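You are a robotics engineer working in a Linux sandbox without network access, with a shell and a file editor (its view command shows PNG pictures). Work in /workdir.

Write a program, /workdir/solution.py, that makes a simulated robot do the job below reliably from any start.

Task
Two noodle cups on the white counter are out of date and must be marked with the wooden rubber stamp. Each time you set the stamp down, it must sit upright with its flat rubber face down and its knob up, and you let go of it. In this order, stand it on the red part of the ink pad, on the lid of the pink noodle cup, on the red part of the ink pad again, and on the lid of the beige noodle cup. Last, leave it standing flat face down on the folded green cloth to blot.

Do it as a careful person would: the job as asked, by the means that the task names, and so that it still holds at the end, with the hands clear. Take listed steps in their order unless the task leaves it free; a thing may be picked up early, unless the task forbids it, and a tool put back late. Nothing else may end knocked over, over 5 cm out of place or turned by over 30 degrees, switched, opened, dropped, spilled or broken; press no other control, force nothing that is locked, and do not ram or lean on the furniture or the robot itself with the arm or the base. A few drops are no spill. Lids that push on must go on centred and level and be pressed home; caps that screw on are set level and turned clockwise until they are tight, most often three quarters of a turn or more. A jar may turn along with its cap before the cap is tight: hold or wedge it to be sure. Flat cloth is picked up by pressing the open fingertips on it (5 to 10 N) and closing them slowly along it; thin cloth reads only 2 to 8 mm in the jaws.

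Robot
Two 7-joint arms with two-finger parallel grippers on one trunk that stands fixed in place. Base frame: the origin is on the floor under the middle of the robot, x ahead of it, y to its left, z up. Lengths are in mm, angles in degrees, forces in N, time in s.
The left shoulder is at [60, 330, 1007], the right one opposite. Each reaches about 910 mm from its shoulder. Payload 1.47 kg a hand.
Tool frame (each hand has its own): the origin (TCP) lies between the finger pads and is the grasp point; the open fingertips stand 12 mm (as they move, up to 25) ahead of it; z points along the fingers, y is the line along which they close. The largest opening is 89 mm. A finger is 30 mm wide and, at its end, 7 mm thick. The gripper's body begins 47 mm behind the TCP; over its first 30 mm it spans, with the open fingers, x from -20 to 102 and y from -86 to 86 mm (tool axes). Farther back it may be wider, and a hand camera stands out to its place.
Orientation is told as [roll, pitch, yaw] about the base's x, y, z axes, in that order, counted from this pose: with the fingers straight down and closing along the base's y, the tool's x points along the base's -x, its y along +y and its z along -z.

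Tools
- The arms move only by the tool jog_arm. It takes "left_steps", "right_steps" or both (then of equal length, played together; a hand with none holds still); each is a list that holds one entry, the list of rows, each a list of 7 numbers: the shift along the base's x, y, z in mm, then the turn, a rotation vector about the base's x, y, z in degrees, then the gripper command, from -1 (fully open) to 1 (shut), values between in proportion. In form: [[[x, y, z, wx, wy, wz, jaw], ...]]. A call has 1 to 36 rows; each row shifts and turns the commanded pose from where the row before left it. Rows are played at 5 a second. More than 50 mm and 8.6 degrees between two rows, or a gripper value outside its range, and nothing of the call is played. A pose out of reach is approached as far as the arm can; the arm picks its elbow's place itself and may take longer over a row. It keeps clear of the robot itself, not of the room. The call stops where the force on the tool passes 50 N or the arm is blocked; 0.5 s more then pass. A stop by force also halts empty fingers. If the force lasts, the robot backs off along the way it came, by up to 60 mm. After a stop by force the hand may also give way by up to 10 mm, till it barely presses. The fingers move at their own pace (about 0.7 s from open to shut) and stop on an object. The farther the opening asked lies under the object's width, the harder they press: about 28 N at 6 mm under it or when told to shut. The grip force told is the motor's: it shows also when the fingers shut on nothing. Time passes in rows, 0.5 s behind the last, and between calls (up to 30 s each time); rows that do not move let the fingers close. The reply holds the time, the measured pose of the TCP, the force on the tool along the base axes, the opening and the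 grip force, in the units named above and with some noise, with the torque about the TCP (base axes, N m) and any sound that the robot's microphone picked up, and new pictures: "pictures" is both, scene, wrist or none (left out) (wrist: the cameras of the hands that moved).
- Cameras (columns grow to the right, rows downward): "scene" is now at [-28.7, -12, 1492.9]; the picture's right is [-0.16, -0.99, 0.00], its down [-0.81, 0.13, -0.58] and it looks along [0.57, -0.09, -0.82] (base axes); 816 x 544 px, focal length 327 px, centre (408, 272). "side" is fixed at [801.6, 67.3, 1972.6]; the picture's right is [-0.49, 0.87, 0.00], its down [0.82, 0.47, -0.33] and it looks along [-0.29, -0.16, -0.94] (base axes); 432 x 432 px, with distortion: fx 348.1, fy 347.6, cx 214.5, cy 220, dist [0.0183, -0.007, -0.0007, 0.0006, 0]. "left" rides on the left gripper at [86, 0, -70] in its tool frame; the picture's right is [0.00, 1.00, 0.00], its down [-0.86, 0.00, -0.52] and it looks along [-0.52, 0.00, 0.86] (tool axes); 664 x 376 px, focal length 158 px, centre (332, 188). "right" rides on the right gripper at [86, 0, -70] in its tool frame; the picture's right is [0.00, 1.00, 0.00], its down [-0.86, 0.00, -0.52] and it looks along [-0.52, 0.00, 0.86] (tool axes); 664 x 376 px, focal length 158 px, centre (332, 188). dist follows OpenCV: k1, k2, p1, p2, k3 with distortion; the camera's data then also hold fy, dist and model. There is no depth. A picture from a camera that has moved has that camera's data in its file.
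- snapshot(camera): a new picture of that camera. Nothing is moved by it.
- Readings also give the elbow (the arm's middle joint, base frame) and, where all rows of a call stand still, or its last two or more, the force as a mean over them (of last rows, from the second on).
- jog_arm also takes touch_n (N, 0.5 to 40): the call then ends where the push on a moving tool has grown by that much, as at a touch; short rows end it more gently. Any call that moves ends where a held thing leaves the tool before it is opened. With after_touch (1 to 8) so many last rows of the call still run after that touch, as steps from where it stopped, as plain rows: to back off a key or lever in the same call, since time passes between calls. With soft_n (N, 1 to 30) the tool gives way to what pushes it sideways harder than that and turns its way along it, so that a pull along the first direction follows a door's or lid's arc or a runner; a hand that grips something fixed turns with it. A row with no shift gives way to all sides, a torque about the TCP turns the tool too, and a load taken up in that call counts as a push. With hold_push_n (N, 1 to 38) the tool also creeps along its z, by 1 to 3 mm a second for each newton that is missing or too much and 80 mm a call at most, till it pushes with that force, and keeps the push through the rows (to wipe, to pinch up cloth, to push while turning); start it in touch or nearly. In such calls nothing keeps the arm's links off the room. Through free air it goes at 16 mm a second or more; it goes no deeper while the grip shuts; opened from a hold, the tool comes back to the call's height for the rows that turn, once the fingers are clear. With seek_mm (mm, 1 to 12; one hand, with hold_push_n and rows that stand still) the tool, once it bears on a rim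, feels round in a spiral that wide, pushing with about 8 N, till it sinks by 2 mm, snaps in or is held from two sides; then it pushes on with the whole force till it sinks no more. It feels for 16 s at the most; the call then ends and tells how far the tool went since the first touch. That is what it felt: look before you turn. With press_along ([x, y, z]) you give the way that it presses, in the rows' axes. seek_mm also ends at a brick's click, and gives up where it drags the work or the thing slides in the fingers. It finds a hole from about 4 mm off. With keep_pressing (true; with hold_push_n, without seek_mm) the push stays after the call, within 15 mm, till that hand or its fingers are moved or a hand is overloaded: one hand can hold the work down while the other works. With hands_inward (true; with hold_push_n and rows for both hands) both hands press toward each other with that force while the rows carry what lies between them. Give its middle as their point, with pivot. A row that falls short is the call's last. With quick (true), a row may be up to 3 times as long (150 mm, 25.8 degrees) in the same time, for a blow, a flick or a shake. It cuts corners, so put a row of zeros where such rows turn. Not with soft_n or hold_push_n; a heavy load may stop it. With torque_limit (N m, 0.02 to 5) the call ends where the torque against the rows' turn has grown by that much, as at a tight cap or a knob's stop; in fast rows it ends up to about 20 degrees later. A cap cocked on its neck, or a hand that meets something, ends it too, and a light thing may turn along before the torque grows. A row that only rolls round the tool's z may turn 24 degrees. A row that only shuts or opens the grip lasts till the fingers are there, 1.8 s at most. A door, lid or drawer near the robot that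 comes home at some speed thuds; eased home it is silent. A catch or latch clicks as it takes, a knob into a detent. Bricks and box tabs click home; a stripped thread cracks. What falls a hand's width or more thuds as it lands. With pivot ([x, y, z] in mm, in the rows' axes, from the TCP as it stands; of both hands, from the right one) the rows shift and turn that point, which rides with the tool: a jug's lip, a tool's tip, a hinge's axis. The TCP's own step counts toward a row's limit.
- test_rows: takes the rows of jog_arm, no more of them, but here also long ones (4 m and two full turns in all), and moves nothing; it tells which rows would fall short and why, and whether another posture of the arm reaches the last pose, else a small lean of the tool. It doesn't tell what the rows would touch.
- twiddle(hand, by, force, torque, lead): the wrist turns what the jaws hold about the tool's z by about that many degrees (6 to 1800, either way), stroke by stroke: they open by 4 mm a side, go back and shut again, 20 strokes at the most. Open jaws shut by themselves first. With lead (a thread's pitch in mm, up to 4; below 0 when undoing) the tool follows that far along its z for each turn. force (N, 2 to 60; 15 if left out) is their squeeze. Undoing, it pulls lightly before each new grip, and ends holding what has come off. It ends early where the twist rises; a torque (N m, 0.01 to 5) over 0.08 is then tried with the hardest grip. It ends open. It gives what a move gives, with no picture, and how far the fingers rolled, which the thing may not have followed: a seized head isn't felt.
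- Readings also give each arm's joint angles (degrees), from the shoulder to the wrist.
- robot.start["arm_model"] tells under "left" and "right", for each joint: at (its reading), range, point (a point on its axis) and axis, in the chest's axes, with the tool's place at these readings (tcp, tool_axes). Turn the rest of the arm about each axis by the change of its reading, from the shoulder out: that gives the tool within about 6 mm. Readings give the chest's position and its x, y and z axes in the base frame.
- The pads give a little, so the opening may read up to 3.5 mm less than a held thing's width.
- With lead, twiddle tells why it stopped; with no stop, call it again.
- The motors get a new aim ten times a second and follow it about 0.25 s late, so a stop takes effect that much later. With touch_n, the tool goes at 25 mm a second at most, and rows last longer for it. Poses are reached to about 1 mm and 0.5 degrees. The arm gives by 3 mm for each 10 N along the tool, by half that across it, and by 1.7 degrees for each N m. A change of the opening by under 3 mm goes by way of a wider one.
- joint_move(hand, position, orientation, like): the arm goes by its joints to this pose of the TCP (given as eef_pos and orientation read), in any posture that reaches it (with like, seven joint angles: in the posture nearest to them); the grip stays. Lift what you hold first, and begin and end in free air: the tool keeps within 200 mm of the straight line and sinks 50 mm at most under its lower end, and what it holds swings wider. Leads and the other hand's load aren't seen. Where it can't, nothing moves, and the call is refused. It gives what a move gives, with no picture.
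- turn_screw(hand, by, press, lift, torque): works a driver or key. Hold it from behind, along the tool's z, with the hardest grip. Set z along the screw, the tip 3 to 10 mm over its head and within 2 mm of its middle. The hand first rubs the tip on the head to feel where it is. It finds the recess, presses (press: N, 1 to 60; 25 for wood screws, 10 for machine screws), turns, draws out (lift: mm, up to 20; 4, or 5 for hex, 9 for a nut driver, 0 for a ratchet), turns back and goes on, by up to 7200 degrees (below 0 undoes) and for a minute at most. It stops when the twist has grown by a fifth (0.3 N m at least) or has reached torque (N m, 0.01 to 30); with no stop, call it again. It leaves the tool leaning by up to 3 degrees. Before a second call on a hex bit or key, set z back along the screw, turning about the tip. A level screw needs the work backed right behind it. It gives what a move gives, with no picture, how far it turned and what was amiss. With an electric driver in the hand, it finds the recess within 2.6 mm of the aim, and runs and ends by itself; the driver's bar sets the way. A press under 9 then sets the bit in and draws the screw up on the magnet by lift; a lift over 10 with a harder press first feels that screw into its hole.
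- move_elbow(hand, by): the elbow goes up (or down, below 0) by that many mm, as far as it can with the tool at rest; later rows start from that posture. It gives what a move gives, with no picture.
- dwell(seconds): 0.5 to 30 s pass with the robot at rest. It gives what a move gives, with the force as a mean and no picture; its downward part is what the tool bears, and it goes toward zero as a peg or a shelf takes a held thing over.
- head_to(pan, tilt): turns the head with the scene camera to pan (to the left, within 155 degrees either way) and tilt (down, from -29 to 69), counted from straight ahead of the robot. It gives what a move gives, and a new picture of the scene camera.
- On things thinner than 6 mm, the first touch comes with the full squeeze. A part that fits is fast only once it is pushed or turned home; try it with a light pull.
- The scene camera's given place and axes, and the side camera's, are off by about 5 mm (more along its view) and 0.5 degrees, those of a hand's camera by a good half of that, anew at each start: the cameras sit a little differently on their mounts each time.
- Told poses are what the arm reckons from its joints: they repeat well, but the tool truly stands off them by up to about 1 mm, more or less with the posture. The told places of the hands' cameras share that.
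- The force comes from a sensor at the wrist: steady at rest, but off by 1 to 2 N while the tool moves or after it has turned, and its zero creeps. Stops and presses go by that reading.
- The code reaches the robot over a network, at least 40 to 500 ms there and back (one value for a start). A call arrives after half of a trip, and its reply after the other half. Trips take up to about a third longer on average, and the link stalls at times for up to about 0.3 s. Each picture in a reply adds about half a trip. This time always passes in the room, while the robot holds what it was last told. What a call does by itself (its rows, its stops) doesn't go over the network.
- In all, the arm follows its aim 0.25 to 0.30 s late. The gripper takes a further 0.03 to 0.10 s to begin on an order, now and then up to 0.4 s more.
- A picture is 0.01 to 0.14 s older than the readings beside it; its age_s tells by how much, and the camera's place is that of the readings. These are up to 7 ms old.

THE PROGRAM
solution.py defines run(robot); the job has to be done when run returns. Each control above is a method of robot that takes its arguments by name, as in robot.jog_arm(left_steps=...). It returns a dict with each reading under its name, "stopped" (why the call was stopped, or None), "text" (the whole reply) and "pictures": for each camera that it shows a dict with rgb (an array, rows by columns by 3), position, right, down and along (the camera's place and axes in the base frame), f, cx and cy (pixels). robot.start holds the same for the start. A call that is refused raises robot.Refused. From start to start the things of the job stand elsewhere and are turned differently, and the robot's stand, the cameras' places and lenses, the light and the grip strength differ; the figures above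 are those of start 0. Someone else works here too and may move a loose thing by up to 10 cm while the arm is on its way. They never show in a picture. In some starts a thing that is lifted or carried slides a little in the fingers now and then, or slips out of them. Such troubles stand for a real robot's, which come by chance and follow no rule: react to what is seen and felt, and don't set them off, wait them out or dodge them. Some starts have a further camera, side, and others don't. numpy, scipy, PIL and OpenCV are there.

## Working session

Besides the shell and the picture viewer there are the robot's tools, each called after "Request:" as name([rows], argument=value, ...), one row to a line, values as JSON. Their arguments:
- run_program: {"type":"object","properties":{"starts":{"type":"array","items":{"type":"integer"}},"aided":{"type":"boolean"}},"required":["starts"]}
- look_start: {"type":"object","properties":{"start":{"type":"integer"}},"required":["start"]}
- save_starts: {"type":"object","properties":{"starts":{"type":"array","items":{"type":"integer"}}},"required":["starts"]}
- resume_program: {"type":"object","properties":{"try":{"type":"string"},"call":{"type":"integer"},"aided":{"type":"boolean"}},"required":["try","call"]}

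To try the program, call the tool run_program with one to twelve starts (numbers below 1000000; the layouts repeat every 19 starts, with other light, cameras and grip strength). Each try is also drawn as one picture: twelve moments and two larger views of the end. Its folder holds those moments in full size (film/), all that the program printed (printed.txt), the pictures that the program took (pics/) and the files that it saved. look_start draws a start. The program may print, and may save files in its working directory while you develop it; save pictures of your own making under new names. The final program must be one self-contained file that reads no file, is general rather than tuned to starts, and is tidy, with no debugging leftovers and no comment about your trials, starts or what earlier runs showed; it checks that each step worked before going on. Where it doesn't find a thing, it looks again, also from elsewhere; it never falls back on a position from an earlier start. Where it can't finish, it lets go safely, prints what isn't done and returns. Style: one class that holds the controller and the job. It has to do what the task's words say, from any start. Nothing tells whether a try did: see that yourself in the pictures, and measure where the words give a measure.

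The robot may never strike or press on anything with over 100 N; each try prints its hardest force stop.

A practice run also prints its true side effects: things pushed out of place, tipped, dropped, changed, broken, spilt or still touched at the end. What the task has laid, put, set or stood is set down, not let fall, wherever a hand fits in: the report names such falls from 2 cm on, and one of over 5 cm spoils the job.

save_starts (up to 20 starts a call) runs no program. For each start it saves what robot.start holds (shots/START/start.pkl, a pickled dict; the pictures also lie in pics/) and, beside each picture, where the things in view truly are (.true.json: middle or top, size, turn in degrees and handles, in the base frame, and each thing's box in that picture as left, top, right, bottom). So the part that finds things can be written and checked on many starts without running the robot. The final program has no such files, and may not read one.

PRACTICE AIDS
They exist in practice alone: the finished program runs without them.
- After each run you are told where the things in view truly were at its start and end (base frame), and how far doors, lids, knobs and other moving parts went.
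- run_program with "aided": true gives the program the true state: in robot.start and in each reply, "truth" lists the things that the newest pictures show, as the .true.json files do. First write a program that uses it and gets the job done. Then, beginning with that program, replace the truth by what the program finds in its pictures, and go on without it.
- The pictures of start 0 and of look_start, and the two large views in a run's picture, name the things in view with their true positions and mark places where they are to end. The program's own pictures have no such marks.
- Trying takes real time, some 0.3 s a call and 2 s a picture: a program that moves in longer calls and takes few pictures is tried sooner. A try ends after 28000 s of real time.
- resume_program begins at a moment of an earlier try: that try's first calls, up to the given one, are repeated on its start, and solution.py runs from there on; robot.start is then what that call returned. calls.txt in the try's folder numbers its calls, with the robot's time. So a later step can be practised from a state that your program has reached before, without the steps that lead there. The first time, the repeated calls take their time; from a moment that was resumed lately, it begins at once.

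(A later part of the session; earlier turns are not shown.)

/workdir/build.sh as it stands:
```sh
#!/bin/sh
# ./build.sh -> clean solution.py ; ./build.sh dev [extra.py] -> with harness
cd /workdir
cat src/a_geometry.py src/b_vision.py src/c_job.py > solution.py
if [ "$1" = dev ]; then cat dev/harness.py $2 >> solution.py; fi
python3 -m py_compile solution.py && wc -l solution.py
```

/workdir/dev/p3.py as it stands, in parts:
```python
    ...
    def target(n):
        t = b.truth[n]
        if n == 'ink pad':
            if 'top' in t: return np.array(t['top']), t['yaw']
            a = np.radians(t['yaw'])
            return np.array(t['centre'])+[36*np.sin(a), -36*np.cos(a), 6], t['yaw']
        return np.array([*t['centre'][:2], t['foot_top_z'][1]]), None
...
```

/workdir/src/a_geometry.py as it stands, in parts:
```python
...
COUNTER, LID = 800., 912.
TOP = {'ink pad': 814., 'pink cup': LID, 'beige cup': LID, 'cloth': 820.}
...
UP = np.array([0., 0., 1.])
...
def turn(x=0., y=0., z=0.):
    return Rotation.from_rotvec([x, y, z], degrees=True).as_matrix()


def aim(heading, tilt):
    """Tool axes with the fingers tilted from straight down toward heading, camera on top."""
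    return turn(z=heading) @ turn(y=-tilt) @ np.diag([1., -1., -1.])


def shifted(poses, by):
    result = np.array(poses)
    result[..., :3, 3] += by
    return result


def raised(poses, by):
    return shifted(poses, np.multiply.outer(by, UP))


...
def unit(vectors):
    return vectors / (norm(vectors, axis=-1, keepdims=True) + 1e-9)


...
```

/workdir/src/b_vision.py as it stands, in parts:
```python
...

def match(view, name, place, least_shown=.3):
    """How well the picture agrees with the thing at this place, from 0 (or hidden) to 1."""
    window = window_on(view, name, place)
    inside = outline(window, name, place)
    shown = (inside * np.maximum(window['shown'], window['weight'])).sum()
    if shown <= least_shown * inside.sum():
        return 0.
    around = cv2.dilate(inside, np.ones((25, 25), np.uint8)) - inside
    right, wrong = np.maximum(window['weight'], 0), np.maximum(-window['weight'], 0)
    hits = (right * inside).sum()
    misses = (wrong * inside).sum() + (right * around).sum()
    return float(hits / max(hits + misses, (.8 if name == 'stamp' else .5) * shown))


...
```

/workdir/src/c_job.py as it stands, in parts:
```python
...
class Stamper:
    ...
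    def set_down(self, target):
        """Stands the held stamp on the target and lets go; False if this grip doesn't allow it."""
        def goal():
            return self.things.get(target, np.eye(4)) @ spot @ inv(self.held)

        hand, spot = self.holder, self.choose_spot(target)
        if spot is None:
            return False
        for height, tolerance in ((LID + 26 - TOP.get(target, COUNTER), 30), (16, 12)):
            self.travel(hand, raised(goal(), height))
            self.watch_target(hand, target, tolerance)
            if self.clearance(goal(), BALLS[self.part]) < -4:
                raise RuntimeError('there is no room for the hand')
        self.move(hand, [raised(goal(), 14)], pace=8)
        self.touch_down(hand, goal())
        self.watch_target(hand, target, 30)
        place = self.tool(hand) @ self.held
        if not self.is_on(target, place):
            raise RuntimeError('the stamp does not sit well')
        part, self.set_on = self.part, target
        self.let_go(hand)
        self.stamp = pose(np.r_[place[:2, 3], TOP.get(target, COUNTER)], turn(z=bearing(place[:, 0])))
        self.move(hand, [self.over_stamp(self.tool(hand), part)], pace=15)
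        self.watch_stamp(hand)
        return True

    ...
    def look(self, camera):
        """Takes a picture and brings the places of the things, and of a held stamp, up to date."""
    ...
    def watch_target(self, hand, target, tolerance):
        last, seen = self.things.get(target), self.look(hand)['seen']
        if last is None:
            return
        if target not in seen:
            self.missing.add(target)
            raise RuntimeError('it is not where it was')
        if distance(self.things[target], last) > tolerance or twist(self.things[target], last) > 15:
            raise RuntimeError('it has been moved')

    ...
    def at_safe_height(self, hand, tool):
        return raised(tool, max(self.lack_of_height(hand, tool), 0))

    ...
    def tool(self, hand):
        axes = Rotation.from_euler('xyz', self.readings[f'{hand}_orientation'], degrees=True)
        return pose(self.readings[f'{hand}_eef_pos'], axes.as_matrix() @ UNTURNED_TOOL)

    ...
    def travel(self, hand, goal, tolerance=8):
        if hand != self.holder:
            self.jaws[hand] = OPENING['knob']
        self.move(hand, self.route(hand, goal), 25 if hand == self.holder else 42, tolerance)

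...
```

```bash
cd /workdir; sed -n 420,900p src/c_job.py; cat dev/harness.py
```

```text
        fair = costs < costs.min(1, keepdims=True) + 10
        fair[fair] = self.clearance(tools[fair], BALLS[part]) > -slack
        return tools, np.where(fair, costs, np.inf)

    def spots(self, hand, target):
        """Poses of the stamp standing on the target, and their costs."""
        if target == 'ink pad':
            options = [(self.things[target] @ pose(rotation=turn(z=half + skew)), (skew / 12) ** 2)
                       for half in (0, 180) for skew in (0, -8, 8, -16, 16)]
        elif target == 'counter':
            points = np.array([(self.middle_x() + x, y, COUNTER)
                               for x in (-50, 0, 50) for y in range(-300, 301, 60)])
            room = np.min([outside(points, place, FOOTPRINT[name]) - 72 * (name == 'ink pad')
                           for name, place in self.things.items()], axis=0)
            costs = (points[:, 1] / 150) ** 2 + np.maximum(60 - room, 0)
            options = [(pose(points[index], turn(z=yaw)), costs[index])
                       for index in np.argsort(costs)[:3] for yaw in range(0, 360, 20)]
        else:
            middle = self.things[target][:3, 3]
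            outward = bearing(middle - SHOULDER[hand])
            nearer = turn(z=outward) @ [-30 if target == 'cloth' else -12, 0, 0]
            # Before the long way to the cloth, the block is best left square to the arm.
            square = 3 * (target == STEPS[-2])
            options = [(pose(middle + part * nearer, turn(z=outward + yaw)),
                        2 * part + square * np.cos(np.radians(yaw)) ** 2)
                       for part in (0, 1) for yaw in range(0, 360, 15)]
        return np.array([spot for spot, _ in options]), np.array([cost for _, cost in options])

    def middle_x(self):
        """A depth that lies well within the counter."""
        return np.mean([place[0, 3] for place in self.things.values()])

    def clearance(self, tools, balls, floor=COUNTER, mind_stamp=False):
        """How far each tool pose could sink before these balls meet the floor or a thing."""
        obstacles = [(place, FOOTPRINT[name], TOP[name]) for name, place in self.things.items()]
        if mind_stamp and self.stamp is not None:
            top = apply(self.stamp, STAMP_POINTS)[:, 2].max()
            obstacles.append((self.stamp @ pose(MIDDLE, self.stamp[:3, :3].T), (0, 0, 60), top + 14))
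        points, radii = apply(tools, balls[:, :3]), balls[:, 3]
        under = np.full(points.shape[:-1], floor)
        for place, footprint, top in obstacles:
            under[(outside(points, place, footprint) < radii + 4) & (under < top)] = top
        return (points[..., 2] - radii - under).min(-1)

    def over_stamp(self, tool, part):
        return raised(tool, max(-self.clearance(tool, BALLS[part], mind_stamp=True), 0))

    def lack_of_height(self, hand, tools, load=None, high=True):
        """How far tool poses lie under the height for travel, either far (high) or near."""
        load = load or (hand == self.holder and (self.part, self.held))
        floor = LID + 20 if high else COUNTER + 6
        if load:
            stamp = np.c_[apply(load[1], STAMP_POINTS), np.full(len(STAMP_POINTS), 5)]
            return -self.clearance(tools, np.vstack([BALLS[load[0]], stamp]), floor)
        if self.stamp is None and not self.holder:  # it might stand on a lid
            floor = LID + 88
        return -self.clearance(tools, BALLS['knob'], floor, mind_stamp=True)

    def at_safe_height(self, hand, tool):
        return raised(tool, max(self.lack_of_height(hand, tool), 0))

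    def route(self, hand, goal, start=None, load=None):
        """Poses that lead up, across and down to the goal, clear of the things."""
        start = self.tool(hand) if start is None else start
        middle = (start[:3, 3] + goal[:3, 3]) / 2
        easy, stops = pose(middle, easy_pose(hand, middle)), [start, goal]
        if twist(start, goal) > 30 and max(twist(start, easy), twist(goal, easy)) > 100:
            stops.insert(1, easy)  # the wrist cannot turn all the way round
        way = np.vstack([between(a, b) for a, b in zip(stops, stops[1:])])
        far = norm((goal - start)[:2, 3]) > 70
        level = (way[:, 2, 3] + self.lack_of_height(hand, way, load, high=far)).max()
        return [raised(stop, max(level - stop[2, 3], 0)) for stop in stops] + [goal]

    # -------- moving

    def tool(self, hand):
        axes = Rotation.from_euler('xyz', self.readings[f'{hand}_orientation'], degrees=True)
        return pose(self.readings[f'{hand}_eef_pos'], axes.as_matrix() @ UNTURNED_TOOL)

    def width(self, hand):
        return self.readings[f'{hand}_gripper_width']

    def is_parked(self, hand):
        return distance(self.tool(hand), PARKED[hand]) < 20

    def rows(self, hand, poses, pace, spin=7.5):
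        """Rows that lead through the poses, by at most pace mm and spin degrees each."""
        rows, at = [], self.tool(hand)
        for goal in poses:
            step = step_between(at, goal)
            count = int(np.ceil(max(norm(step[:3]) / pace, norm(step[3:]) / spin) - 1e-4))
            rows += [[*(step / count).tolist(), self.jaw_command(hand)] for _ in range(count)]
            at = goal
        return rows or [self.still_row(hand)]

    def jaw_command(self, hand):
        return 1 - 2 * self.jaws[hand] / FULL_OPENING

    def still_row(self, hand):
        return [0] * 6 + [self.jaw_command(hand)]

    def can_follow(self, hand, poses):
        try:
            reply = self.robot.test_rows(**{f'{hand}_steps': [self.rows(hand, poses, 150, 35)]})
        except self.robot.Refused:
            return False
        return 'fall short' not in reply['text']

    def play(self, hand, rows, **options):
        """Plays rows and minds the held stamp; gives the reason if they were stopped."""
        for first in range(0, len(rows), 36):
            self.readings = self.robot.jog_arm(**{f'{hand}_steps': [rows[first:first + 36]]}, **options)
            stopped = self.readings['stopped']
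            if self.holder and self.width(self.holder) < WIDTH[self.part] - 8:
                self.readings = self.robot.dwell(seconds=1.5)
                if self.width(self.holder) < 8:
                    self.last_seen, self.holder = self.tool(self.holder)[:3, 3], None
                    raise RuntimeError('the stamp slipped out of the fingers')
            if stopped:
                return stopped
        return None

    def move(self, hand, poses, pace=15, tolerance=8):
        stopped = self.play(hand, self.rows(hand, poses, pace) + [self.still_row(hand)])
        if stopped or distance(self.tool(hand), poses[-1]) > tolerance:
            raise RuntimeError(stopped or f'the {hand} hand did not reach its aim')

    def feel_toward(self, hand, goal, pace, force):
        """Moves slowly till the goal or a touch; tells whether it touched."""
        return bool(self.play(hand, self.rows(hand, [goal], pace), touch_n=force))

    def travel(self, hand, goal, tolerance=8):
        if hand != self.holder:
            self.jaws[hand] = OPENING['knob']
        self.move(hand, self.route(hand, goal), 25 if hand == self.holder else 42, tolerance)

    def rise(self, hand):
        goal = self.at_safe_height(hand, self.tool(hand))
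        if distance(goal, self.tool(hand)) > 2:
            self.move(hand, [goal], pace=20, tolerance=40)

    def park(self, hand):
        if not self.is_parked(hand):
            self.travel(hand, PARKED[hand], tolerance=np.inf)
            self.rest(hand)

    def rest(self, hand):
        """Brings an arm that is in free air to its parking place, in its usual posture."""
        axes = Rotation.from_matrix(PARKED[hand][:3, :3] @ UNTURNED_TOOL)
        try:
            self.readings = self.robot.joint_move(
                hand=hand, position=PARKED[hand][:3, 3].tolist(), like=REST_POSTURE,
                orientation=axes.as_euler('xyz', degrees=True).tolist())
        except self.robot.Refused:
            self.travel(hand, PARKED[hand], tolerance=60)

    def set_jaws(self, hand, opening):
        self.jaws[hand] = opening
        if abs(self.width(hand) - opening) > 3:
            self.play(hand, [self.still_row(hand)])

    def take_hold(self, hand, part, stamp):
        self.set_jaws(hand, 0)
        if abs(self.width(hand) - WIDTH[part]) > 5:
            self.set_jaws(hand, OPENING[part])
            raise RuntimeError(f'the jaws did not close on the {part}')
        held = inv(self.tool(hand)) @ stamp
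        held[1, 3] -= apply(held, HOLD[part][None])[0, 1]  # the jaws centre what they hold
        self.holder, self.part, self.held = hand, part, held
        self.stamp = self.set_on = None

    def let_go(self, hand):
        self.last_seen, self.holder = self.tool(hand)[:3, 3], None
        self.set_jaws(hand, OPENING[self.part])
        if self.width(hand) < WIDTH[self.part] + 10:
            self.set_jaws(hand, FULL_OPENING)


def run(robot):
    Stamper(robot).run()


# ---- development harness (never part of the final file)
import sys as _sys, time as _time, pickle as _pickle, traceback as _tb
class _Proxy:
    def __init__(s, robot):
        s.r = robot; s.start = robot.start; s.Refused = robot.Refused; s.truth = {}; s.n = 0; s.t = 0; s.hook = None; s.log = []
    def __getattr__(s, name):
        f = getattr(s.r, name)
        def call(**kw):
            s.n += 1
            if s.hook:
                kw = s.hook(name, kw) or kw
            try: r = f(**kw)
            except s.Refused as e:
                print('    REFUSED', name, e); raise
            for t in r.get('truth') or []: s.truth[t['name']] = t
            s.t = r.get('time_s', s.t)
            if name == 'test_rows' and 'every row is in reach' not in r['text']: print('    test:', r['text'][:260].replace('\n', ' | '))
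            if name != 'test_rows':
                heard = [l for l in r['text'].split('\n') if l.startswith('heard')]
                if heard or (r['stopped'] and 'as much as was asked' not in r['stopped']): print('    !', s.n, heard, r['stopped'])
            return r
        return call
_N = {'ink pad': 'ink pad', 'pink cup': 'prawn noodle cup', 'beige cup': 'mushroom noodle cup', 'cloth': 'folded cleaning cloth'}
def _wrap(job, px, name):
    f = getattr(job, name)
    def g(*a, **k):
        c = _time.process_time(); n0 = px.n
        r = f(*a, **k)
        args = [x for x in a if isinstance(x, str)]; extra = ''
        if name == 'choose_grip':
            t = job.stamp @ r[2]; extra = f'{r[0]} {r[1]} tilt {angle(t[:3,2],-UP):.0f} head {bearing(t[:3,2]):.0f} strain {strain(r[0],t):.1f} cam {t[2,0]:.1f}'
        elif name == 'look':
            extra = ' '.join(x[:4] for x in sorted(r['seen']))
            for n, tn in _N.items():
                t = px.truth.get(tn)
                if t and n in r['seen'] and (n != 'ink pad' or 'top' in t):
                    e = norm(job.things[n][:2, 3] - t.get('top', t.get('centre'))[:2])
                    if e > 8: extra += f' ERR {n} {e:.0f}'
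        elif name in ('inspect', 'set_down', 'pass_on'): extra = str(r)
        elif name == 'choose_spot': extra = 'None' if r is None else str(np.round(r[:2, 3]))
        if name in ('look', 'watch_stamp', 'inspect', 'take_hold', 'touch_down'):
            S = job.tool(job.holder) @ job.held if job.holder else job.stamp
            t = px.truth.get('rubber stamp')
            if S is not None and (name != 'look' or job.holder):
                k = apply(S, HOLD['knob'][None])[0]
                extra += f' | knob {np.round(k)} tilt {angle(S[:3,2],UP):.0f} yaw {bearing(S[:,0]):.0f}'
                if t and 'handles' in t and name != 'touch_down': extra += f" err {np.round(k-t['handles'][0])} true tilt {t['tilt']} yaw {t['yaw']}"
        if name in ('take_hold', 'touch_down'):
            h = a[0]; extra += f" w {job.width(h)} F {job.readings[h+'_wrist_force']} j {np.round(job.readings[h+'_joint angles'])}"
        print(f'{px.t:6.1f} #{px.n} {name} {args} {extra} cpu {_time.process_time()-c:.1f}')
        return r
    setattr(job, name, g)
_fit_stamp = fit_stamp
def run(robot):
    real = _sys.stdout; _sys.stdout = open('out.txt', 'w', buffering=1)
    np.set_printoptions(suppress=True, linewidth=200)
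    px = _Proxy(robot); job = Stamper(px)
    for name in 'look watch_stamp inspect choose_grip choose_spot take_hold touch_down set_down pass_on stand_on rest'.split(): _wrap(job, px, name)
    if '_setup' in globals(): _setup(job, px)
    try: job.run()
    except Exception: _tb.print_exc(file=_sys.stdout)
    print('offsets', {h: np.round(o, 1) for h, o in job.camera_offset.items()})
    _sys.stdout = real
    for l in open('out.txt'):
        if l[0].isalpha() and not l.startswith('offsets'): print(l.rstrip()[:200])
```

```bash
cd /workdir; cut -c1-230 runs/010_start0/out.txt | head -70; ls runs/010_start0 runs/010_start0/pics | head -120
```

```text
   3.3 #1 rest ['left']  cpu 0.0
   7.0 #3 rest ['right']  cpu 0.0
   8.9 #6 look ['scene'] beig clot ink  pink ERR cloth 11 cpu 0.2
   8.9 #7 look ['scene'] beig clot ink  pink ERR cloth 11 cpu 0.1
  14.5 #10 look ['right'] beig cpu 0.1
  17.3 #13 look ['right'] beig cpu 0.1
  17.3 #13 inspect [] False cpu 0.5
  22.8 #16 look ['right'] clot ink  pink ERR cloth 11 cpu 0.1
  25.3 #19 look ['right'] clot ink  pink ERR cloth 11 cpu 0.1
  25.3 #19 inspect [] True | knob [496.  17. 861.] tilt 0 yaw 103 err [1. 0. 0.] true tilt 0 yaw -78.0 cpu 1.1
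  25.3 #20 choose_grip ['ink pad'] right knob tilt 28 head 13 strain 0.3 cam 0.5 cpu 0.1
  29.1 #22 look ['right'] clot ink  cpu 0.1
  29.1 #22 watch_stamp ['right']  | knob [494.  17. 861.] tilt 0 yaw 103 err [-1.  0.  0.] true tilt 0 yaw -78.0 cpu 0.1
  33.9 #25 look ['right'] clot ink  cpu 0.1
  33.9 #25 watch_stamp ['right']  | knob [494.  17. 861.] tilt 0 yaw 103 err [-1. -0.  0.] true tilt 0 yaw -78.0 cpu 0.1
  37.0 #27 take_hold ['right', 'knob']  | knob [494.  17. 861.] tilt 0 yaw 103 err [-1.  1. -0.] true tilt 0 yaw -78.0 w 31.2 F [0.1, 0.0, 0.2] j [ 16.  13.  24. 128. -49.  22.  69.] cpu 0.0
  39.4 #29 look ['scene'] clot | knob [494.  17. 998.] tilt 0 yaw 103 err [-1.  1. -0.] true tilt 0 yaw -78.0 cpu 0.1
  39.4 #30 choose_spot ['ink pad'] [-0.  0.] cpu 0.0
  43.2 #32 look ['right'] beig ink  pink | knob [ 672. -124.  998.] tilt 0 yaw 129 err [-1. -0.  0.] true tilt 0 yaw -51.0 cpu 0.1
  45.7 #34 look ['right'] ink  pink | knob [ 675. -122.  891.] tilt 0 yaw 129 err [-1.  1.  0.] true tilt 0 yaw -51.0 cpu 0.2
  50.8 #36 touch_down ['right']  | knob [ 674. -124.  875.] tilt 0 yaw 130 w 31.2 F [0.3, 0.0, 0.2] j [ -3.  25.  21. 110.   9.  21. -33.] cpu 0.0
  50.8 #37 look ['right'] ink  | knob [ 674. -124.  875.] tilt 0 yaw 130 err [-0.  0.  0.] true tilt 0 yaw -50.0 cpu 0.2
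  54.6 #40 look ['right'] clot ink  pink cpu 0.1
  54.6 #40 watch_stamp ['right']  | knob [ 674. -125.  875.] tilt 0 yaw 130 err [ 0. -1.  0.] true tilt 0 yaw -50.0 cpu 0.1
  54.6 #40 set_down ['ink pad'] True cpu 0.7
  54.6 #40 stand_on ['ink pad']  cpu 4.4
  54.6 #41 choose_grip ['pink cup'] right knob tilt 36 head 25 strain 0.1 cam 0.6 cpu 0.2
  57.5 #43 look ['right'] clot ink  pink cpu 0.1
  57.5 #43 watch_stamp ['right']  | knob [ 675. -124.  875.] tilt 0 yaw 130 err [ 1. -0.  0.] true tilt 0 yaw -50.0 cpu 0.1
  62.2 #46 look ['right'] ink  pink cpu 0.1
  62.2 #46 watch_stamp ['right']  | knob [ 674. -124.  875.] tilt 0 yaw 129 err [ 0. -0.  0.] true tilt 0 yaw -50.0 cpu 0.1
  65.3 #48 take_hold ['right', 'knob']  | knob [ 674. -125.  875.] tilt 0 yaw 129 err [-1.  0. -0.] true tilt 0 yaw -50.0 w 30.8 F [0.0, -0.2, 0.3] j [  7.  23.  12. 119.   3.   3. -11.] cpu 0.0
  67.8 #50 look ['scene'] beig clot ink  pink | knob [ 674. -125.  999.] tilt 0 yaw 129 err [ 1.  1. -0.] true tilt 2 yaw -51.0 cpu 0.1
  67.8 #51 choose_spot ['pink cup'] [-0. -0.] cpu 0.0
  71.4 #53 look ['right'] clot pink | knob [731.  74. 998.] tilt 0 yaw 136 err [ 1.  2. -1.] true tilt 5 yaw -44.0 cpu 0.2
  73.1 #55 look ['right'] clot pink | knob [731.  70. 989.] tilt 0 yaw 136 err [1. 2. 0.] true tilt 4 yaw -44.0 cpu 0.2
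  78.1 #57 touch_down ['right']  | knob [731.  70. 975.] tilt 0 yaw 136 w 30.0 F [0.3, -0.1, 0.7] j [ 24.  39.   9.  75. -10.  30.   5.] cpu 0.0
  78.1 #58 look ['right'] clot pink | knob [731.  70. 975.] tilt 0 yaw 136 err [ 1.  1. -0.] true tilt 4 yaw -44.0 cpu 0.2
  81.6 #61 look ['right'] clot ink  pink cpu 0.1
  81.6 #61 watch_stamp ['right']  | knob [731.  68. 973.] tilt 0 yaw 135 err [-0. -0.  0.] true tilt 0 yaw -45.0 cpu 0.1
  81.6 #61 set_down ['pink cup'] True cpu 0.7
  81.6 #61 stand_on ['pink cup']  cpu 1.2
  81.6 #62 choose_grip ['ink pad'] right knob tilt 36 head 30 strain 0.1 cam 0.6 cpu 0.1
  83.9 #64 look ['right'] clot pink cpu 0.1
  83.9 #64 watch_stamp ['right']  | knob [731.  68. 973.] tilt 0 yaw 135 err [-0. -0.  0.] true tilt 0 yaw -45.0 cpu 0.1
  88.7 #67 look ['right'] clot pink cpu 0.1
  88.7 #67 watch_stamp ['right']  | knob [731.  67. 973.] tilt 0 yaw 136 err [-0. -1.  0.] true tilt 0 yaw -45.0 cpu 0.1
  91.8 #69 take_hold ['right', 'knob']  | knob [730.  67. 973.] tilt 0 yaw 136 err [-2.  0.  0.] true tilt 0 yaw -45.0 w 30.8 F [0.0, 0.0, 0.3] j [ 24.  39.   9.  76. -10.  30.   5.] cpu 0.0
  93.2 #71 look ['scene'] clot ink  pink | knob [730.  67. 999.] tilt 0 yaw 136 err [-1.  0.  1.] true tilt 0 yaw -45.0 cpu 0.1
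  93.2 #72 choose_spot ['ink pad'] [-0. -0.] cpu 0.0
  96.6 #74 look ['right'] beig pink | knob [ 674. -122.  998.] tilt 0 yaw 128 err [-2. -0.  1.] true tilt 0 yaw -53.0 cpu 0.2
On the way to the ink pad: it is not where it was.
  96.6 #75 look ['right'] beig pink | knob [ 674. -122.  998.] tilt 0 yaw 128 err [-2. -0.  1.] true tilt 0 yaw -53.0 cpu 0.2
  96.6 #76 look ['scene'] beig clot ink  pink | knob [ 674. -122.  998.] tilt 0 yaw 128 err [-2. -0.  1.] true tilt 0 yaw -53.0 cpu 0.1
  96.6 #77 choose_spot ['ink pad'] [-0. -0.] cpu 0.0
  99.9 #79 look ['right'] beig pink | knob [ 674. -121. 1000.] tilt 0 yaw 128 err [-2.  0.  1.] true tilt 0 yaw -53.0 cpu 0.1
On the way to the ink pad: it is not where it was.
  99.9 #80 look ['right'] beig pink | knob [ 674. -121. 1000.] tilt 0 yaw 128 err [-2.  0.  1.] true tilt 0 yaw -53.0 cpu 0.1
  99.9 #81 look ['scene'] beig clot ink  pink | knob [ 674. -121. 1000.] tilt 0 yaw 128 err [-2.  0.  1.] true tilt 0 yaw -53.0 cpu 0.1
  99.9 #82 choose_spot ['ink pad'] [-0. -0.] cpu 0.0
 103.0 #84 look ['right'] beig pink | knob [ 674. -122.  999.] tilt 0 yaw 129 err [-1.  0.  0.] true tilt 1 yaw -53.0 cpu 0.2
On the way to the ink pad: it is not where it was.
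 103.0 #85 look ['right'] beig pink | knob [ 674. -122.  999.] tilt 0 yaw 129 err [-1.  0.  0.] true tilt 1 yaw -53.0 cpu 0.1
 103.0 #86 look ['scene'] beig clot ink  pink | knob [ 674. -122.  999.] tilt 0 yaw 129 err [-1.  0.  0.] true tilt 1 yaw -53.0 cpu 0.1
 103.0 #87 choose_spot ['ink pad'] [-0. -0.] cpu 0.0
 106.0 #89 look ['right'] beig pink | knob [ 674. -122.  999.] tilt 0 yaw 129 err [-1.  0.  0.] true tilt 1 yaw -53.0 cpu 0.1
On the way to the ink pad: it is not where it was.
 106.0 #90 look ['right'] beig pink | knob [ 674. -122.  999.] tilt 0 yaw 129 err [-1.  0.  0.] true tilt 1 yaw -53.0 cpu 0.1
 106.0 #91 look ['scene'] beig clot ink  pink | knob [ 674. -122.  999.] tilt 0 yaw 129 err [-1.  0.  0.] true tilt 1 yaw -53.0 cpu 0.1
 106.0 #92 choose_spot ['ink pad'] [-0. -0.] cpu 0.0
runs/010_start0:
calls.txt
film
film.png
out.txt
pics
printed.txt
solution.py

runs/010_start0/pics:
000_left.json
000_left.png
000_right.json
000_right.png
000_scene.json
000_scene.png
000_side.json
000_side.png
002_left.json
002_left.png
005_right.json
005_right.png
006_scene.json
006_scene.png
007_scene.json
007_scene.png
008_scene.json
008_scene.png
011_right.json
011_right.png
015_right.json
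015_right.png
019_right.json
019_right.png
022_right.json
022_right.png
026_right.json
026_right.png
029_right.json
029_right.png
034_scene.json
034_scene.png
037_right.json
037_right.png
040_right.json
040_right.png
044_right.json
044_right.png
047_right.json
047_right.png
051_right.json
051_right.png
054_right.json
054_right.png
059_scene.json
059_scene.png
062_right.json
062_right.png
065_right.json
065_right.png
068_right.json
068_right.png
072_right.json
072_right.png
076_right.json
076_right.png
079_right.json
079_right.png
084_scene.json
084_scene.png
087_right.json
087_right.png
088_right.json
088_right.png
089_scene.json
089_scene.png
092_right.json
092_right.png
093_right.json
093_right.png
094_scene.json
094_scene.png
097_right.json
097_right.png
098_right.json
098_right.png
099_scene.json
099_scene.png
102_right.json
102_right.png
103_right.json
103_right.png
104_scene.json
104_scene.png
107_right.json
107_right.png
108_right.json
108_right.png
109_scene.json
109_scene.png
112_right.json
112_right.png
113_right.json
113_right.png
114_scene.json
114_scene.png
117_right.json
117_right.png
118_right.json
118_right.png
119_scene.json
119_scene.png
122_right.json
122_right.png
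123_right.json
123_right.png
124_scene.json
124_scene.png
127_right.json
127_right.png
```

```bash
cd /workdir; cut -c1-230 runs/010_start2/out.txt | head -40; cat dev/mont.py
```

```text
   3.3 #1 rest ['left']  cpu 0.0
   7.1 #3 rest ['right']  cpu 0.0
   8.9 #6 look ['scene'] beig clot ink  pink ERR ink pad 12 ERR pink cup 8 ERR beige cup 9 ERR cloth 14 cpu 0.2
   8.9 #7 look ['scene'] beig clot ink  pink ERR ink pad 12 ERR pink cup 8 ERR beige cup 9 ERR cloth 14 cpu 0.1
  15.9 #10 look ['right'] clot ink  pink ERR cloth 14 cpu 0.1
  18.6 #13 look ['right'] beig clot ink  pink ERR beige cup 9 ERR cloth 14 cpu 0.1
  18.6 #13 inspect [] True | knob [643.  80. 861.] tilt 0 yaw 163 err [1. 1. 0.] true tilt 0 yaw -16.0 cpu 1.4
  18.6 #14 choose_grip ['ink pad'] right knob tilt 36 head 43 strain 0.1 cam 0.6 cpu 0.1
  22.6 #16 look ['right'] clot ink  pink cpu 0.1
  22.6 #16 watch_stamp ['right']  | knob [643.  79. 861.] tilt 0 yaw 164 err [1. 0. 0.] true tilt 0 yaw -16.0 cpu 0.1
  27.4 #19 look ['right'] clot ink  pink cpu 0.1
  27.4 #19 watch_stamp ['right']  | knob [642.  79. 861.] tilt 0 yaw 165 err [ 0. -0.  0.] true tilt 0 yaw -16.0 cpu 0.1
  30.5 #21 take_hold ['right', 'knob']  | knob [643.  79. 861.] tilt 0 yaw 165 err [-1.  1. -0.] true tilt 0 yaw -17.0 w 30.8 F [-0.1, 0.2, 0.3] j [ 15.  36.  21. 102. -13.   9.  -4.] cpu 0.0
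  32.9 #23 look ['scene'] beig clot ink  pink ERR beige cup 9 | knob [643.  78. 998.] tilt 0 yaw 165 err [-0.  0.  0.] true tilt 0 yaw -17.0 cpu 0.1
  32.9 #24 choose_spot ['ink pad'] [-0.  0.] cpu 0.0
  37.1 #26 look ['right'] beig ink  | knob [ 752. -144. 1000.] tilt 3 yaw 72 err [-1.  1.  1.] true tilt 4 yaw -107.0 cpu 0.2
  39.7 #28 look ['right'] beig ink  | knob [ 755. -146.  891.] tilt 0 yaw 75 err [-1.  2.  0.] true tilt 2 yaw -105.0 cpu 0.2
  44.8 #30 touch_down ['right']  | knob [ 753. -146.  876.] tilt 0 yaw 76 w 30.8 F [0.1, -0.1, 0.8] j [ 32.  43. -14.  79. -30.  45.  85.] cpu 0.0
  44.8 #31 look ['right'] ink  | knob [ 753. -146.  876.] tilt 0 yaw 76 err [-0.  2.  0.] true tilt 2 yaw -103.0 cpu 0.1
  48.6 #34 look ['right'] beig ink  cpu 0.1
  48.6 #34 watch_stamp ['right']  | knob [ 753. -145.  875.] tilt 0 yaw 76 err [-0.  2.  0.] true tilt 0 yaw -103.0 cpu 0.1
  48.6 #34 set_down ['ink pad'] True cpu 0.7
  48.6 #34 stand_on ['ink pad']  cpu 4.0
  48.6 #35 choose_grip ['pink cup'] right knob tilt 36 head 1 strain 0.2 cam 0.6 cpu 0.1
  52.2 #37 look ['right'] beig ink  pink cpu 0.1
  52.2 #37 watch_stamp ['right']  | knob [ 753. -145.  875.] tilt 0 yaw 77 err [-0.  2.  0.] true tilt 0 yaw -103.0 cpu 0.1
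  57.0 #40 look ['right'] ink  pink cpu 0.1
  57.0 #40 watch_stamp ['right']  | knob [ 752. -145.  875.] tilt 0 yaw 77 err [-1.  2.  0.] true tilt 0 yaw -103.0 cpu 0.1
  60.1 #42 take_hold ['right', 'knob']  | knob [ 752. -145.  875.] tilt 0 yaw 77 err [-1.  2.  0.] true tilt 0 yaw -103.0 w 30.8 F [0.0, -0.1, 0.1] j [ 16.  34.  -2.  99. -30.  14.  40.] cpu 0.0
  62.6 #44 look ['scene'] beig clot ink  pink | knob [ 752. -145.  998.] tilt 0 yaw 77 err [-0.  1.  0.] true tilt 0 yaw -103.0 cpu 0.1
  62.6 #45 choose_spot ['pink cup'] [-0. -0.] cpu 0.0
  66.2 #47 look ['right'] clot ink  pink | knob [768.  51. 999.] tilt 0 yaw 103 err [-1.  1. -0.] true tilt 0 yaw -77.0 cpu 0.1
  68.0 #49 look ['right'] clot ink  pink | knob [770.  44. 990.] tilt 0 yaw 104 err [-0.  0.  1.] true tilt 0 yaw -77.0 cpu 0.1
  73.2 #51 touch_down ['right']  | knob [770.  44. 973.] tilt 0 yaw 103 w 30.8 F [0.1, -0.2, 0.7] j [ 17.  45.  16.  66. -18.  34.   9.] cpu 0.0
  73.2 #52 look ['right'] clot ink  pink | knob [770.  44. 973.] tilt 3 yaw 106 err [-0. -0.  0.] true tilt 0 yaw -77.0 cpu 0.1
  77.0 #55 look ['right'] clot pink cpu 0.1
  77.0 #55 watch_stamp ['right']  | knob [771.  44. 973.] tilt 0 yaw 104 err [ 1. -0.  0.] true tilt 0 yaw -77.0 cpu 0.1
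  77.0 #55 set_down ['pink cup'] True cpu 0.5
  77.0 #55 stand_on ['pink cup']  cpu 1.0
  77.0 #56 choose_grip ['ink pad'] right knob tilt 36 head 29 strain 0.3 cam 0.6 cpu 0.1
import sys, cv2, numpy as np
def mont(files, out, cols=2, size=None):
    ims=[cv2.imread(f) if isinstance(f,str) else f for f in files]
    W=max(i.shape[1] for i in ims); H=max(i.shape[0] for i in ims)
    res=[]
    for f,i in zip(files,ims):
        c=np.zeros((H,W,3),np.uint8); c[:i.shape[0],:i.shape[1]]=i
        if isinstance(f,str): cv2.putText(c,f.split('/')[-1][:-4],(5,H-8),0,.6,(0,255,255),2)
        res.append(c)
    while len(res)%cols: res.append(res[0]*0)
    m=np.vstack([np.hstack(res[k:k+cols]) for k in range(0,len(res),cols)])
    if size: m=cv2.resize(m,None,fx=size,fy=size,interpolation=cv2.INTER_AREA if size<1 else cv2.INTER_CUBIC)
    cv2.imwrite(out,m)
if __name__=='__main__':
    mont(sys.argv[3:], sys.argv[1], int(sys.argv[2]))
```

```bash
cd /workdir; grep -n -B3 -m1 "not where" runs/010_start2/out.txt | cut -c1-200; ls runs/010_start2/pics/*.png | sed -n 25,40p; python3 dev/mont.py my/m.png 2 runs/010_start0/pics/{037,040,087,092}_right.png runs/010_start2/pics/{084,087}_right.png 2>&1 | tail -1
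```

```text
46-  89.0 #65 look ['scene'] beig clot ink  pink | knob [771.  43. 998.] tilt 0 yaw 103 err [-1.  1. -0.] true tilt 0 yaw -77.0 cpu 0.1
47-  89.0 #66 choose_spot ['ink pad'] [-0.  0.] cpu 0.0
48-  92.6 #68 look ['right'] beig pink | knob [ 755. -145.  999.] tilt 0 yaw 67 err [-1.  1.  0.] true tilt 0 yaw -113.0 cpu 0.2
49:On the way to the ink pad: it is not where it was.
runs/010_start2/pics/067_right.png
runs/010_start2/pics/071_right.png
runs/010_start2/pics/074_right.png
runs/010_start2/pics/079_scene.png
runs/010_start2/pics/082_right.png
runs/010_start2/pics/083_right.png
runs/010_start2/pics/084_scene.png
runs/010_start2/pics/087_right.png
runs/010_start2/pics/088_right.png
runs/010_start2/pics/089_scene.png
runs/010_start2/pics/092_right.png
runs/010_start2/pics/093_right.png
runs/010_start2/pics/094_scene.png
runs/010_start2/pics/097_right.png
runs/010_start2/pics/098_right.png
runs/010_start2/pics/099_scene.png
AttributeError: 'NoneType' object has no attribute 'shape'
```

```bash
cd /workdir; python3 dev/mont.py my/m.png 2 runs/010_start0/pics/{037,040,087,092}_right.png runs/010_start2/pics/{082,087}_right.png 2>&1 | tail -1
```

```text
(no output)
```

View /workdir/my/m.png

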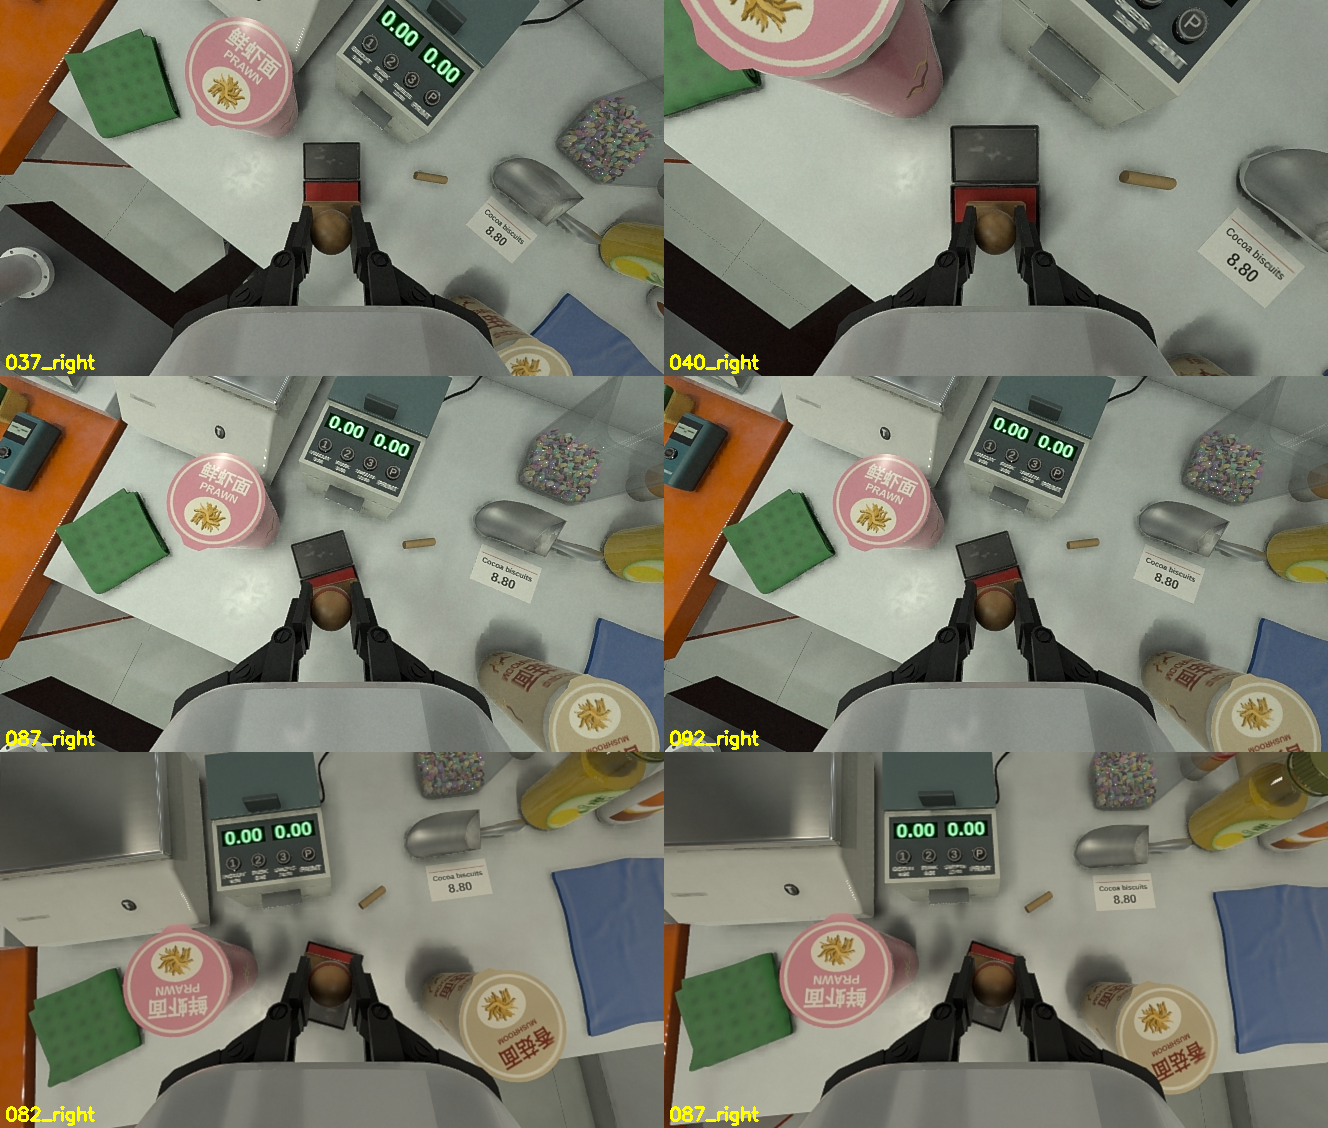

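```bash
cd /workdir; python3 - <<'E'
import re
p='src/b_vision.py'; s=open(p).read()
s=s.replace('''def match(view, name, place, least_shown=.3):
    """How well the picture agrees with the thing at this place, from 0 (or hidden) to 1."""''','''def match(view, name, place, least_shown=.3, if_hidden=0.):
    """How well the picture agrees with the thing at this place, from 0 to 1."""''')
s=s.replace('''inside.sum():
        return 0.
''','''inside.sum():
        return if_hidden
''')
open(p,'w').write(s)
p='src/c_job.py'; s=open(p).read()
s=s.replace('''        for height, tolerance in ((LID + 26 - TOP.get(target, COUNTER), 30), (16, 12)):
            self.travel(hand, raised(goal(), height))
''','''        for stand_off, tolerance in ((looking_past, 30), (lambda tool: raised(tool, 16), 12)):
            self.travel(hand, stand_off(goal()))
''')
s=s.replace('''            return self.things.get(target, np.eye(4)) @ spot @ inv(self.held)

''','''            return self.things.get(target, np.eye(4)) @ spot @ inv(self.held)

        def looking_past(tool):
            """Above it and drawn back, so that the stamp doesn't hide the target."""
            way = 70 if target == 'ink pad' else 25
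            return self.at_safe_height(hand, shifted(tool, way * unit(np.cross(UP, tool[:3, 1]))))

''')
s=s.replace('''        last, seen = self.things.get(target), self.look(hand)['seen']
        if last is None:
            return
        if target not in seen:
''','''        last, view = self.things.get(target), self.look(hand)
        if last is None:
            return
        if target not in view['seen'] and match(view, target, last, .12, if_hidden=1) < .5:
''')
open(p,'w').write(s)
E
python3 - <<'E'
import sys; sys.path.insert(0,'/workdir')
exec(open('/workdir/src/a_geometry.py').read())
a=aim(0,36); print(a, np.cross(UP,a[:,1]))
a=a@turn(z=180); print(a, np.cross(UP,a[:,1]))
E
```

```text
[[ 0.80901699  0.          0.58778525]
 [ 0.         -1.          0.        ]
 [ 0.58778525  0.         -0.80901699]] [ 1.  0. -0.]
[[-8.09016994e-01 -9.90760073e-17  5.87785252e-01]
 [-1.22464680e-16  1.00000000e+00  0.00000000e+00]
 [-5.87785252e-01 -7.19829328e-17 -8.09016994e-01]] [-1.00000000e+00 -9.90760073e-17  0.00000000e+00]
```

```bash
cd /workdir; sed -i 's/np.cross(UP, tool\[:3, 1\])/np.cross(tool[:3, 1], UP)/' src/c_job.py; ./build.sh dev
```

```text
1191 solution.py
```

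Request:
run_program(starts=[0,2,3,10], aided=true)

```text
start 0: the program ran to its end; ended at 204 s after 151 calls; force stops 0; side effects: stamp tipped; picture: runs/011_start0/film.png
truly, at the start (base frame, mm): rubber stamp middle [495.0, 17.0, 839.0], turned -78.0 degrees; ink pad top [673.0, -124.0, 814.0], turned -50.0 degrees; prawn noodle cup middle [730.0, 70.0, 856.0], turned -90.0 degrees; mushroom noodle cup middle [650.0, -488.0, 856.0], turned 131.0 degrees; folded cleaning cloth middle [593.0, 312.0, 810.0], turned 146.0 degrees
truly, at the end (base frame, mm): rubber stamp middle [546.0, -515.0, 816.0], turned 102.0 degrees; ink pad top [673.0, -124.0, 814.0], turned -50.0 degrees; prawn noodle cup middle [730.0, 70.0, 856.0], turned -90.0 degrees; mushroom noodle cup middle [651.0, -489.0, 856.0], turned 131.0 degrees; folded cleaning cloth middle [593.0, 312.0, 810.0], turned 146.0 degrees; scan key middle [665.0, 560.0, 829.0], slid to -0.0 (shut 0.0, open 2.0); price checker middle [680.0, 560.0, 814.0], turned -90.0 degrees
truly, parts that move: scan key slides from 0 (shut) to 2 (open) mm: -0 at the start, -0 to -0 on the way, -0 at the end; spray bottle trigger turns from 0 (shut) to 20 (open) degrees: -0 at the start, -0 to -0 on the way, -0 at the end; right counter drawer slides from 0 (shut) to 380 (open) mm: 0 at the start, 0 to 0 on the way, 0 at the end; rusk price key slides from 0 (shut) to 2 (open) mm: -0 at the start, -0 to -0 on the way, -0 at the end; biscuit price key slides from 0 (shut) to 2 (open) mm: -0 at the start, -0 to -0 on the way, -0 at the end; sweets price key slides from 0 (shut) to 2 (open) mm: -0 at the start, -0 to -0 on the way, -0 at the end; print key slides from 0 (shut) to 2 (open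) mm: -0 at the start, -0 to -0 on the way, -0 at the end; left counter drawer slides from 0 (shut) to 380 (open) mm: 0 at the start, 0 to 0 on the way, 0 at the end
On the way to the beige cup: the stamp slipped out of the fingers.
Stopped: the stamp is not to be found within reach. Not done: standing the stamp on the beige cup, then the cloth

start 2: the program ran to its end; ended at 176 s after 121 calls; force stops 0; side effects: none; picture: runs/011_start2/film.png
truly, at the start (base frame, mm): rubber stamp middle [642.0, 79.0, 839.0], turned -16.0 degrees; ink pad top [752.0, -146.0, 814.0], turned 67.0 degrees; prawn noodle cup middle [768.0, 44.0, 856.0], turned 87.0 degrees; mushroom noodle cup middle [660.0, -358.0, 856.0], turned 110.0 degrees; folded cleaning cloth middle [708.0, 318.0, 810.0], turned -162.0 degrees
truly, at the end (base frame, mm): rubber stamp middle [686.0, 293.0, 859.0], turned -59.0 degrees; ink pad top [752.0, -146.0, 814.0], turned 67.0 degrees; prawn noodle cup middle [768.0, 44.0, 856.0], turned 87.0 degrees; mushroom noodle cup middle [660.0, -358.0, 856.0], turned 110.0 degrees; folded cleaning cloth middle [708.0, 318.0, 810.0], turned -162.0 degrees
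truly, parts that move: shop scale tare button slides from 0 (shut) to 2 (open) mm: -0 at the start, -0 to -0 on the way, -0 at the end; biscuit price key slides from 0 (shut) to 2 (open) mm: -0 at the start, -0 to -0 on the way, -0 at the end; left counter drawer slides from 0 (shut) to 380 (open) mm: 0 at the start, 0 to 0 on the way, 0 at the end; rusk price key slides from 0 (shut) to 2 (open) mm: -0 at the start, -0 to -0 on the way, -0 at the end; sweets price key slides from 0 (shut) to 2 (open) mm: -0 at the start, -0 to -0 on the way, -0 at the end; print key slides from 0 (shut) to 2 (open) mm: -0 at the start, -0 to -0 on the way, -0 at the end; printer lid turns from 0 (shut) to 105 (open) degrees: -0 at the start, -0 to -0 on the way, -0 at the end; right counter drawer slides from 0 (shut) to 380 (open) mm: 0 at the start, 0 to 0 on the way, 0 at the end
Both cups are stamped and the stamp stands on the cloth.

start 3: the program ran to its end; ended at 151 s after 122 calls; force stops 0; side effects: none; picture: runs/011_start3/film.png
truly, at the start (base frame, mm): rubber stamp middle [749.0, -106.0, 839.0], turned -161.0 degrees; ink pad top [557.0, -167.0, 814.0], turned -131.0 degrees; prawn noodle cup middle [719.0, 36.0, 856.0], turned 59.0 degrees; mushroom noodle cup middle [687.0, -432.0, 856.0], turned 87.0 degrees; folded cleaning cloth middle [741.0, 307.0, 810.0], turned 152.0 degrees; ink pad middle [584.0, -191.0, 808.0], turned -131.0 degrees
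truly, at the end (base frame, mm): rubber stamp middle [713.0, 283.0, 859.0], turned -65.0 degrees; ink pad top [557.0, -167.0, 814.0], turned -131.0 degrees; prawn noodle cup middle [719.0, 36.0, 856.0], turned 59.0 degrees; mushroom noodle cup middle [687.0, -432.0, 856.0], turned 87.0 degrees; folded cleaning cloth middle [741.0, 307.0, 810.0], turned 152.0 degrees
truly, parts that move: rusk price key slides from 0 (shut) to 2 (open) mm: -0 at the start, -0 to -0 on the way, -0 at the end; sweets price key slides from 0 (shut) to 2 (open) mm: -0 at the start, -0 to -0 on the way, -0 at the end; biscuit price key slides from 0 (shut) to 2 (open) mm: -0 at the start, -0 to -0 on the way, -0 at the end; print key slides from 0 (shut) to 2 (open) mm: -0 at the start, -0 to -0 on the way, -0 at the end; shop scale tare button slides from 0 (shut) to 2 (open) mm: -0 at the start, -0 to -0 on the way, -0 at the end; printer lid turns from 0 (shut) to 105 (open) degrees: -0 at the start, -0 to -0 on the way, -0 at the end; left counter drawer slides from 0 (shut) to 380 (open) mm: 0 at the start, 0 to 0 on the way, 0 at the end; right counter drawer slides from 0 (shut) to 380 (open) mm: 0 at the start, 0 to 0 on the way, 0 at the end
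Both cups are stamped and the stamp stands on the cloth.

start 10: the program ran to its end; ended at 196 s after 127 calls; force stops 0; side effects: none; picture: runs/011_start10/film.png
truly, at the start (base frame, mm): rubber stamp middle [717.0, 100.0, 839.0], turned -143.0 degrees; ink pad top [810.0, -94.0, 814.0], turned 83.0 degrees; prawn noodle cup middle [830.0, 70.0, 856.0], turned -90.0 degrees; mushroom noodle cup middle [804.0, -403.0, 856.0], turned 31.0 degrees; folded cleaning cloth middle [766.0, 253.0, 810.0], turned -71.0 degrees
truly, at the end (base frame, mm): rubber stamp middle [741.0, 235.0, 859.0], turned -57.0 degrees; ink pad top [810.0, -94.0, 814.0], turned 83.0 degrees; prawn noodle cup middle [830.0, 70.0, 856.0], turned -90.0 degrees; mushroom noodle cup middle [804.0, -403.0, 856.0], turned 31.0 degrees; folded cleaning cloth middle [766.0, 253.0, 810.0], turned -71.0 degrees
truly, parts that move: print key slides from 0 (shut) to 2 (open) mm: -0 at the start, -0 to -0 on the way, -0 at the end; sweets price key slides from 0 (shut) to 2 (open) mm: -0 at the start, -0 to -0 on the way, -0 at the end; rusk price key slides from 0 (shut) to 2 (open) mm: -0 at the start, -0 to -0 on the way, -0 at the end; spray bottle trigger turns from 0 (shut) to 20 (open) degrees: -0 at the start, -0 to -0 on the way, -0 at the end; right counter drawer slides from 0 (shut) to 380 (open) mm: 0 at the start, 0 to 0 on the way, 0 at the end; shop scale tare button slides from 0 (shut) to 2 (open) mm: -0 at the start, -0 to -0 on the way, -0 at the end; biscuit price key slides from 0 (shut) to 2 (open) mm: -0 at the start, -0 to -0 on the way, -0 at the end; left counter drawer slides from 0 (shut) to 380 (open) mm: 0 at the start, 0 to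 0 on the way, 0 at the end
Both cups are stamped and the stamp stands on the cloth.
```

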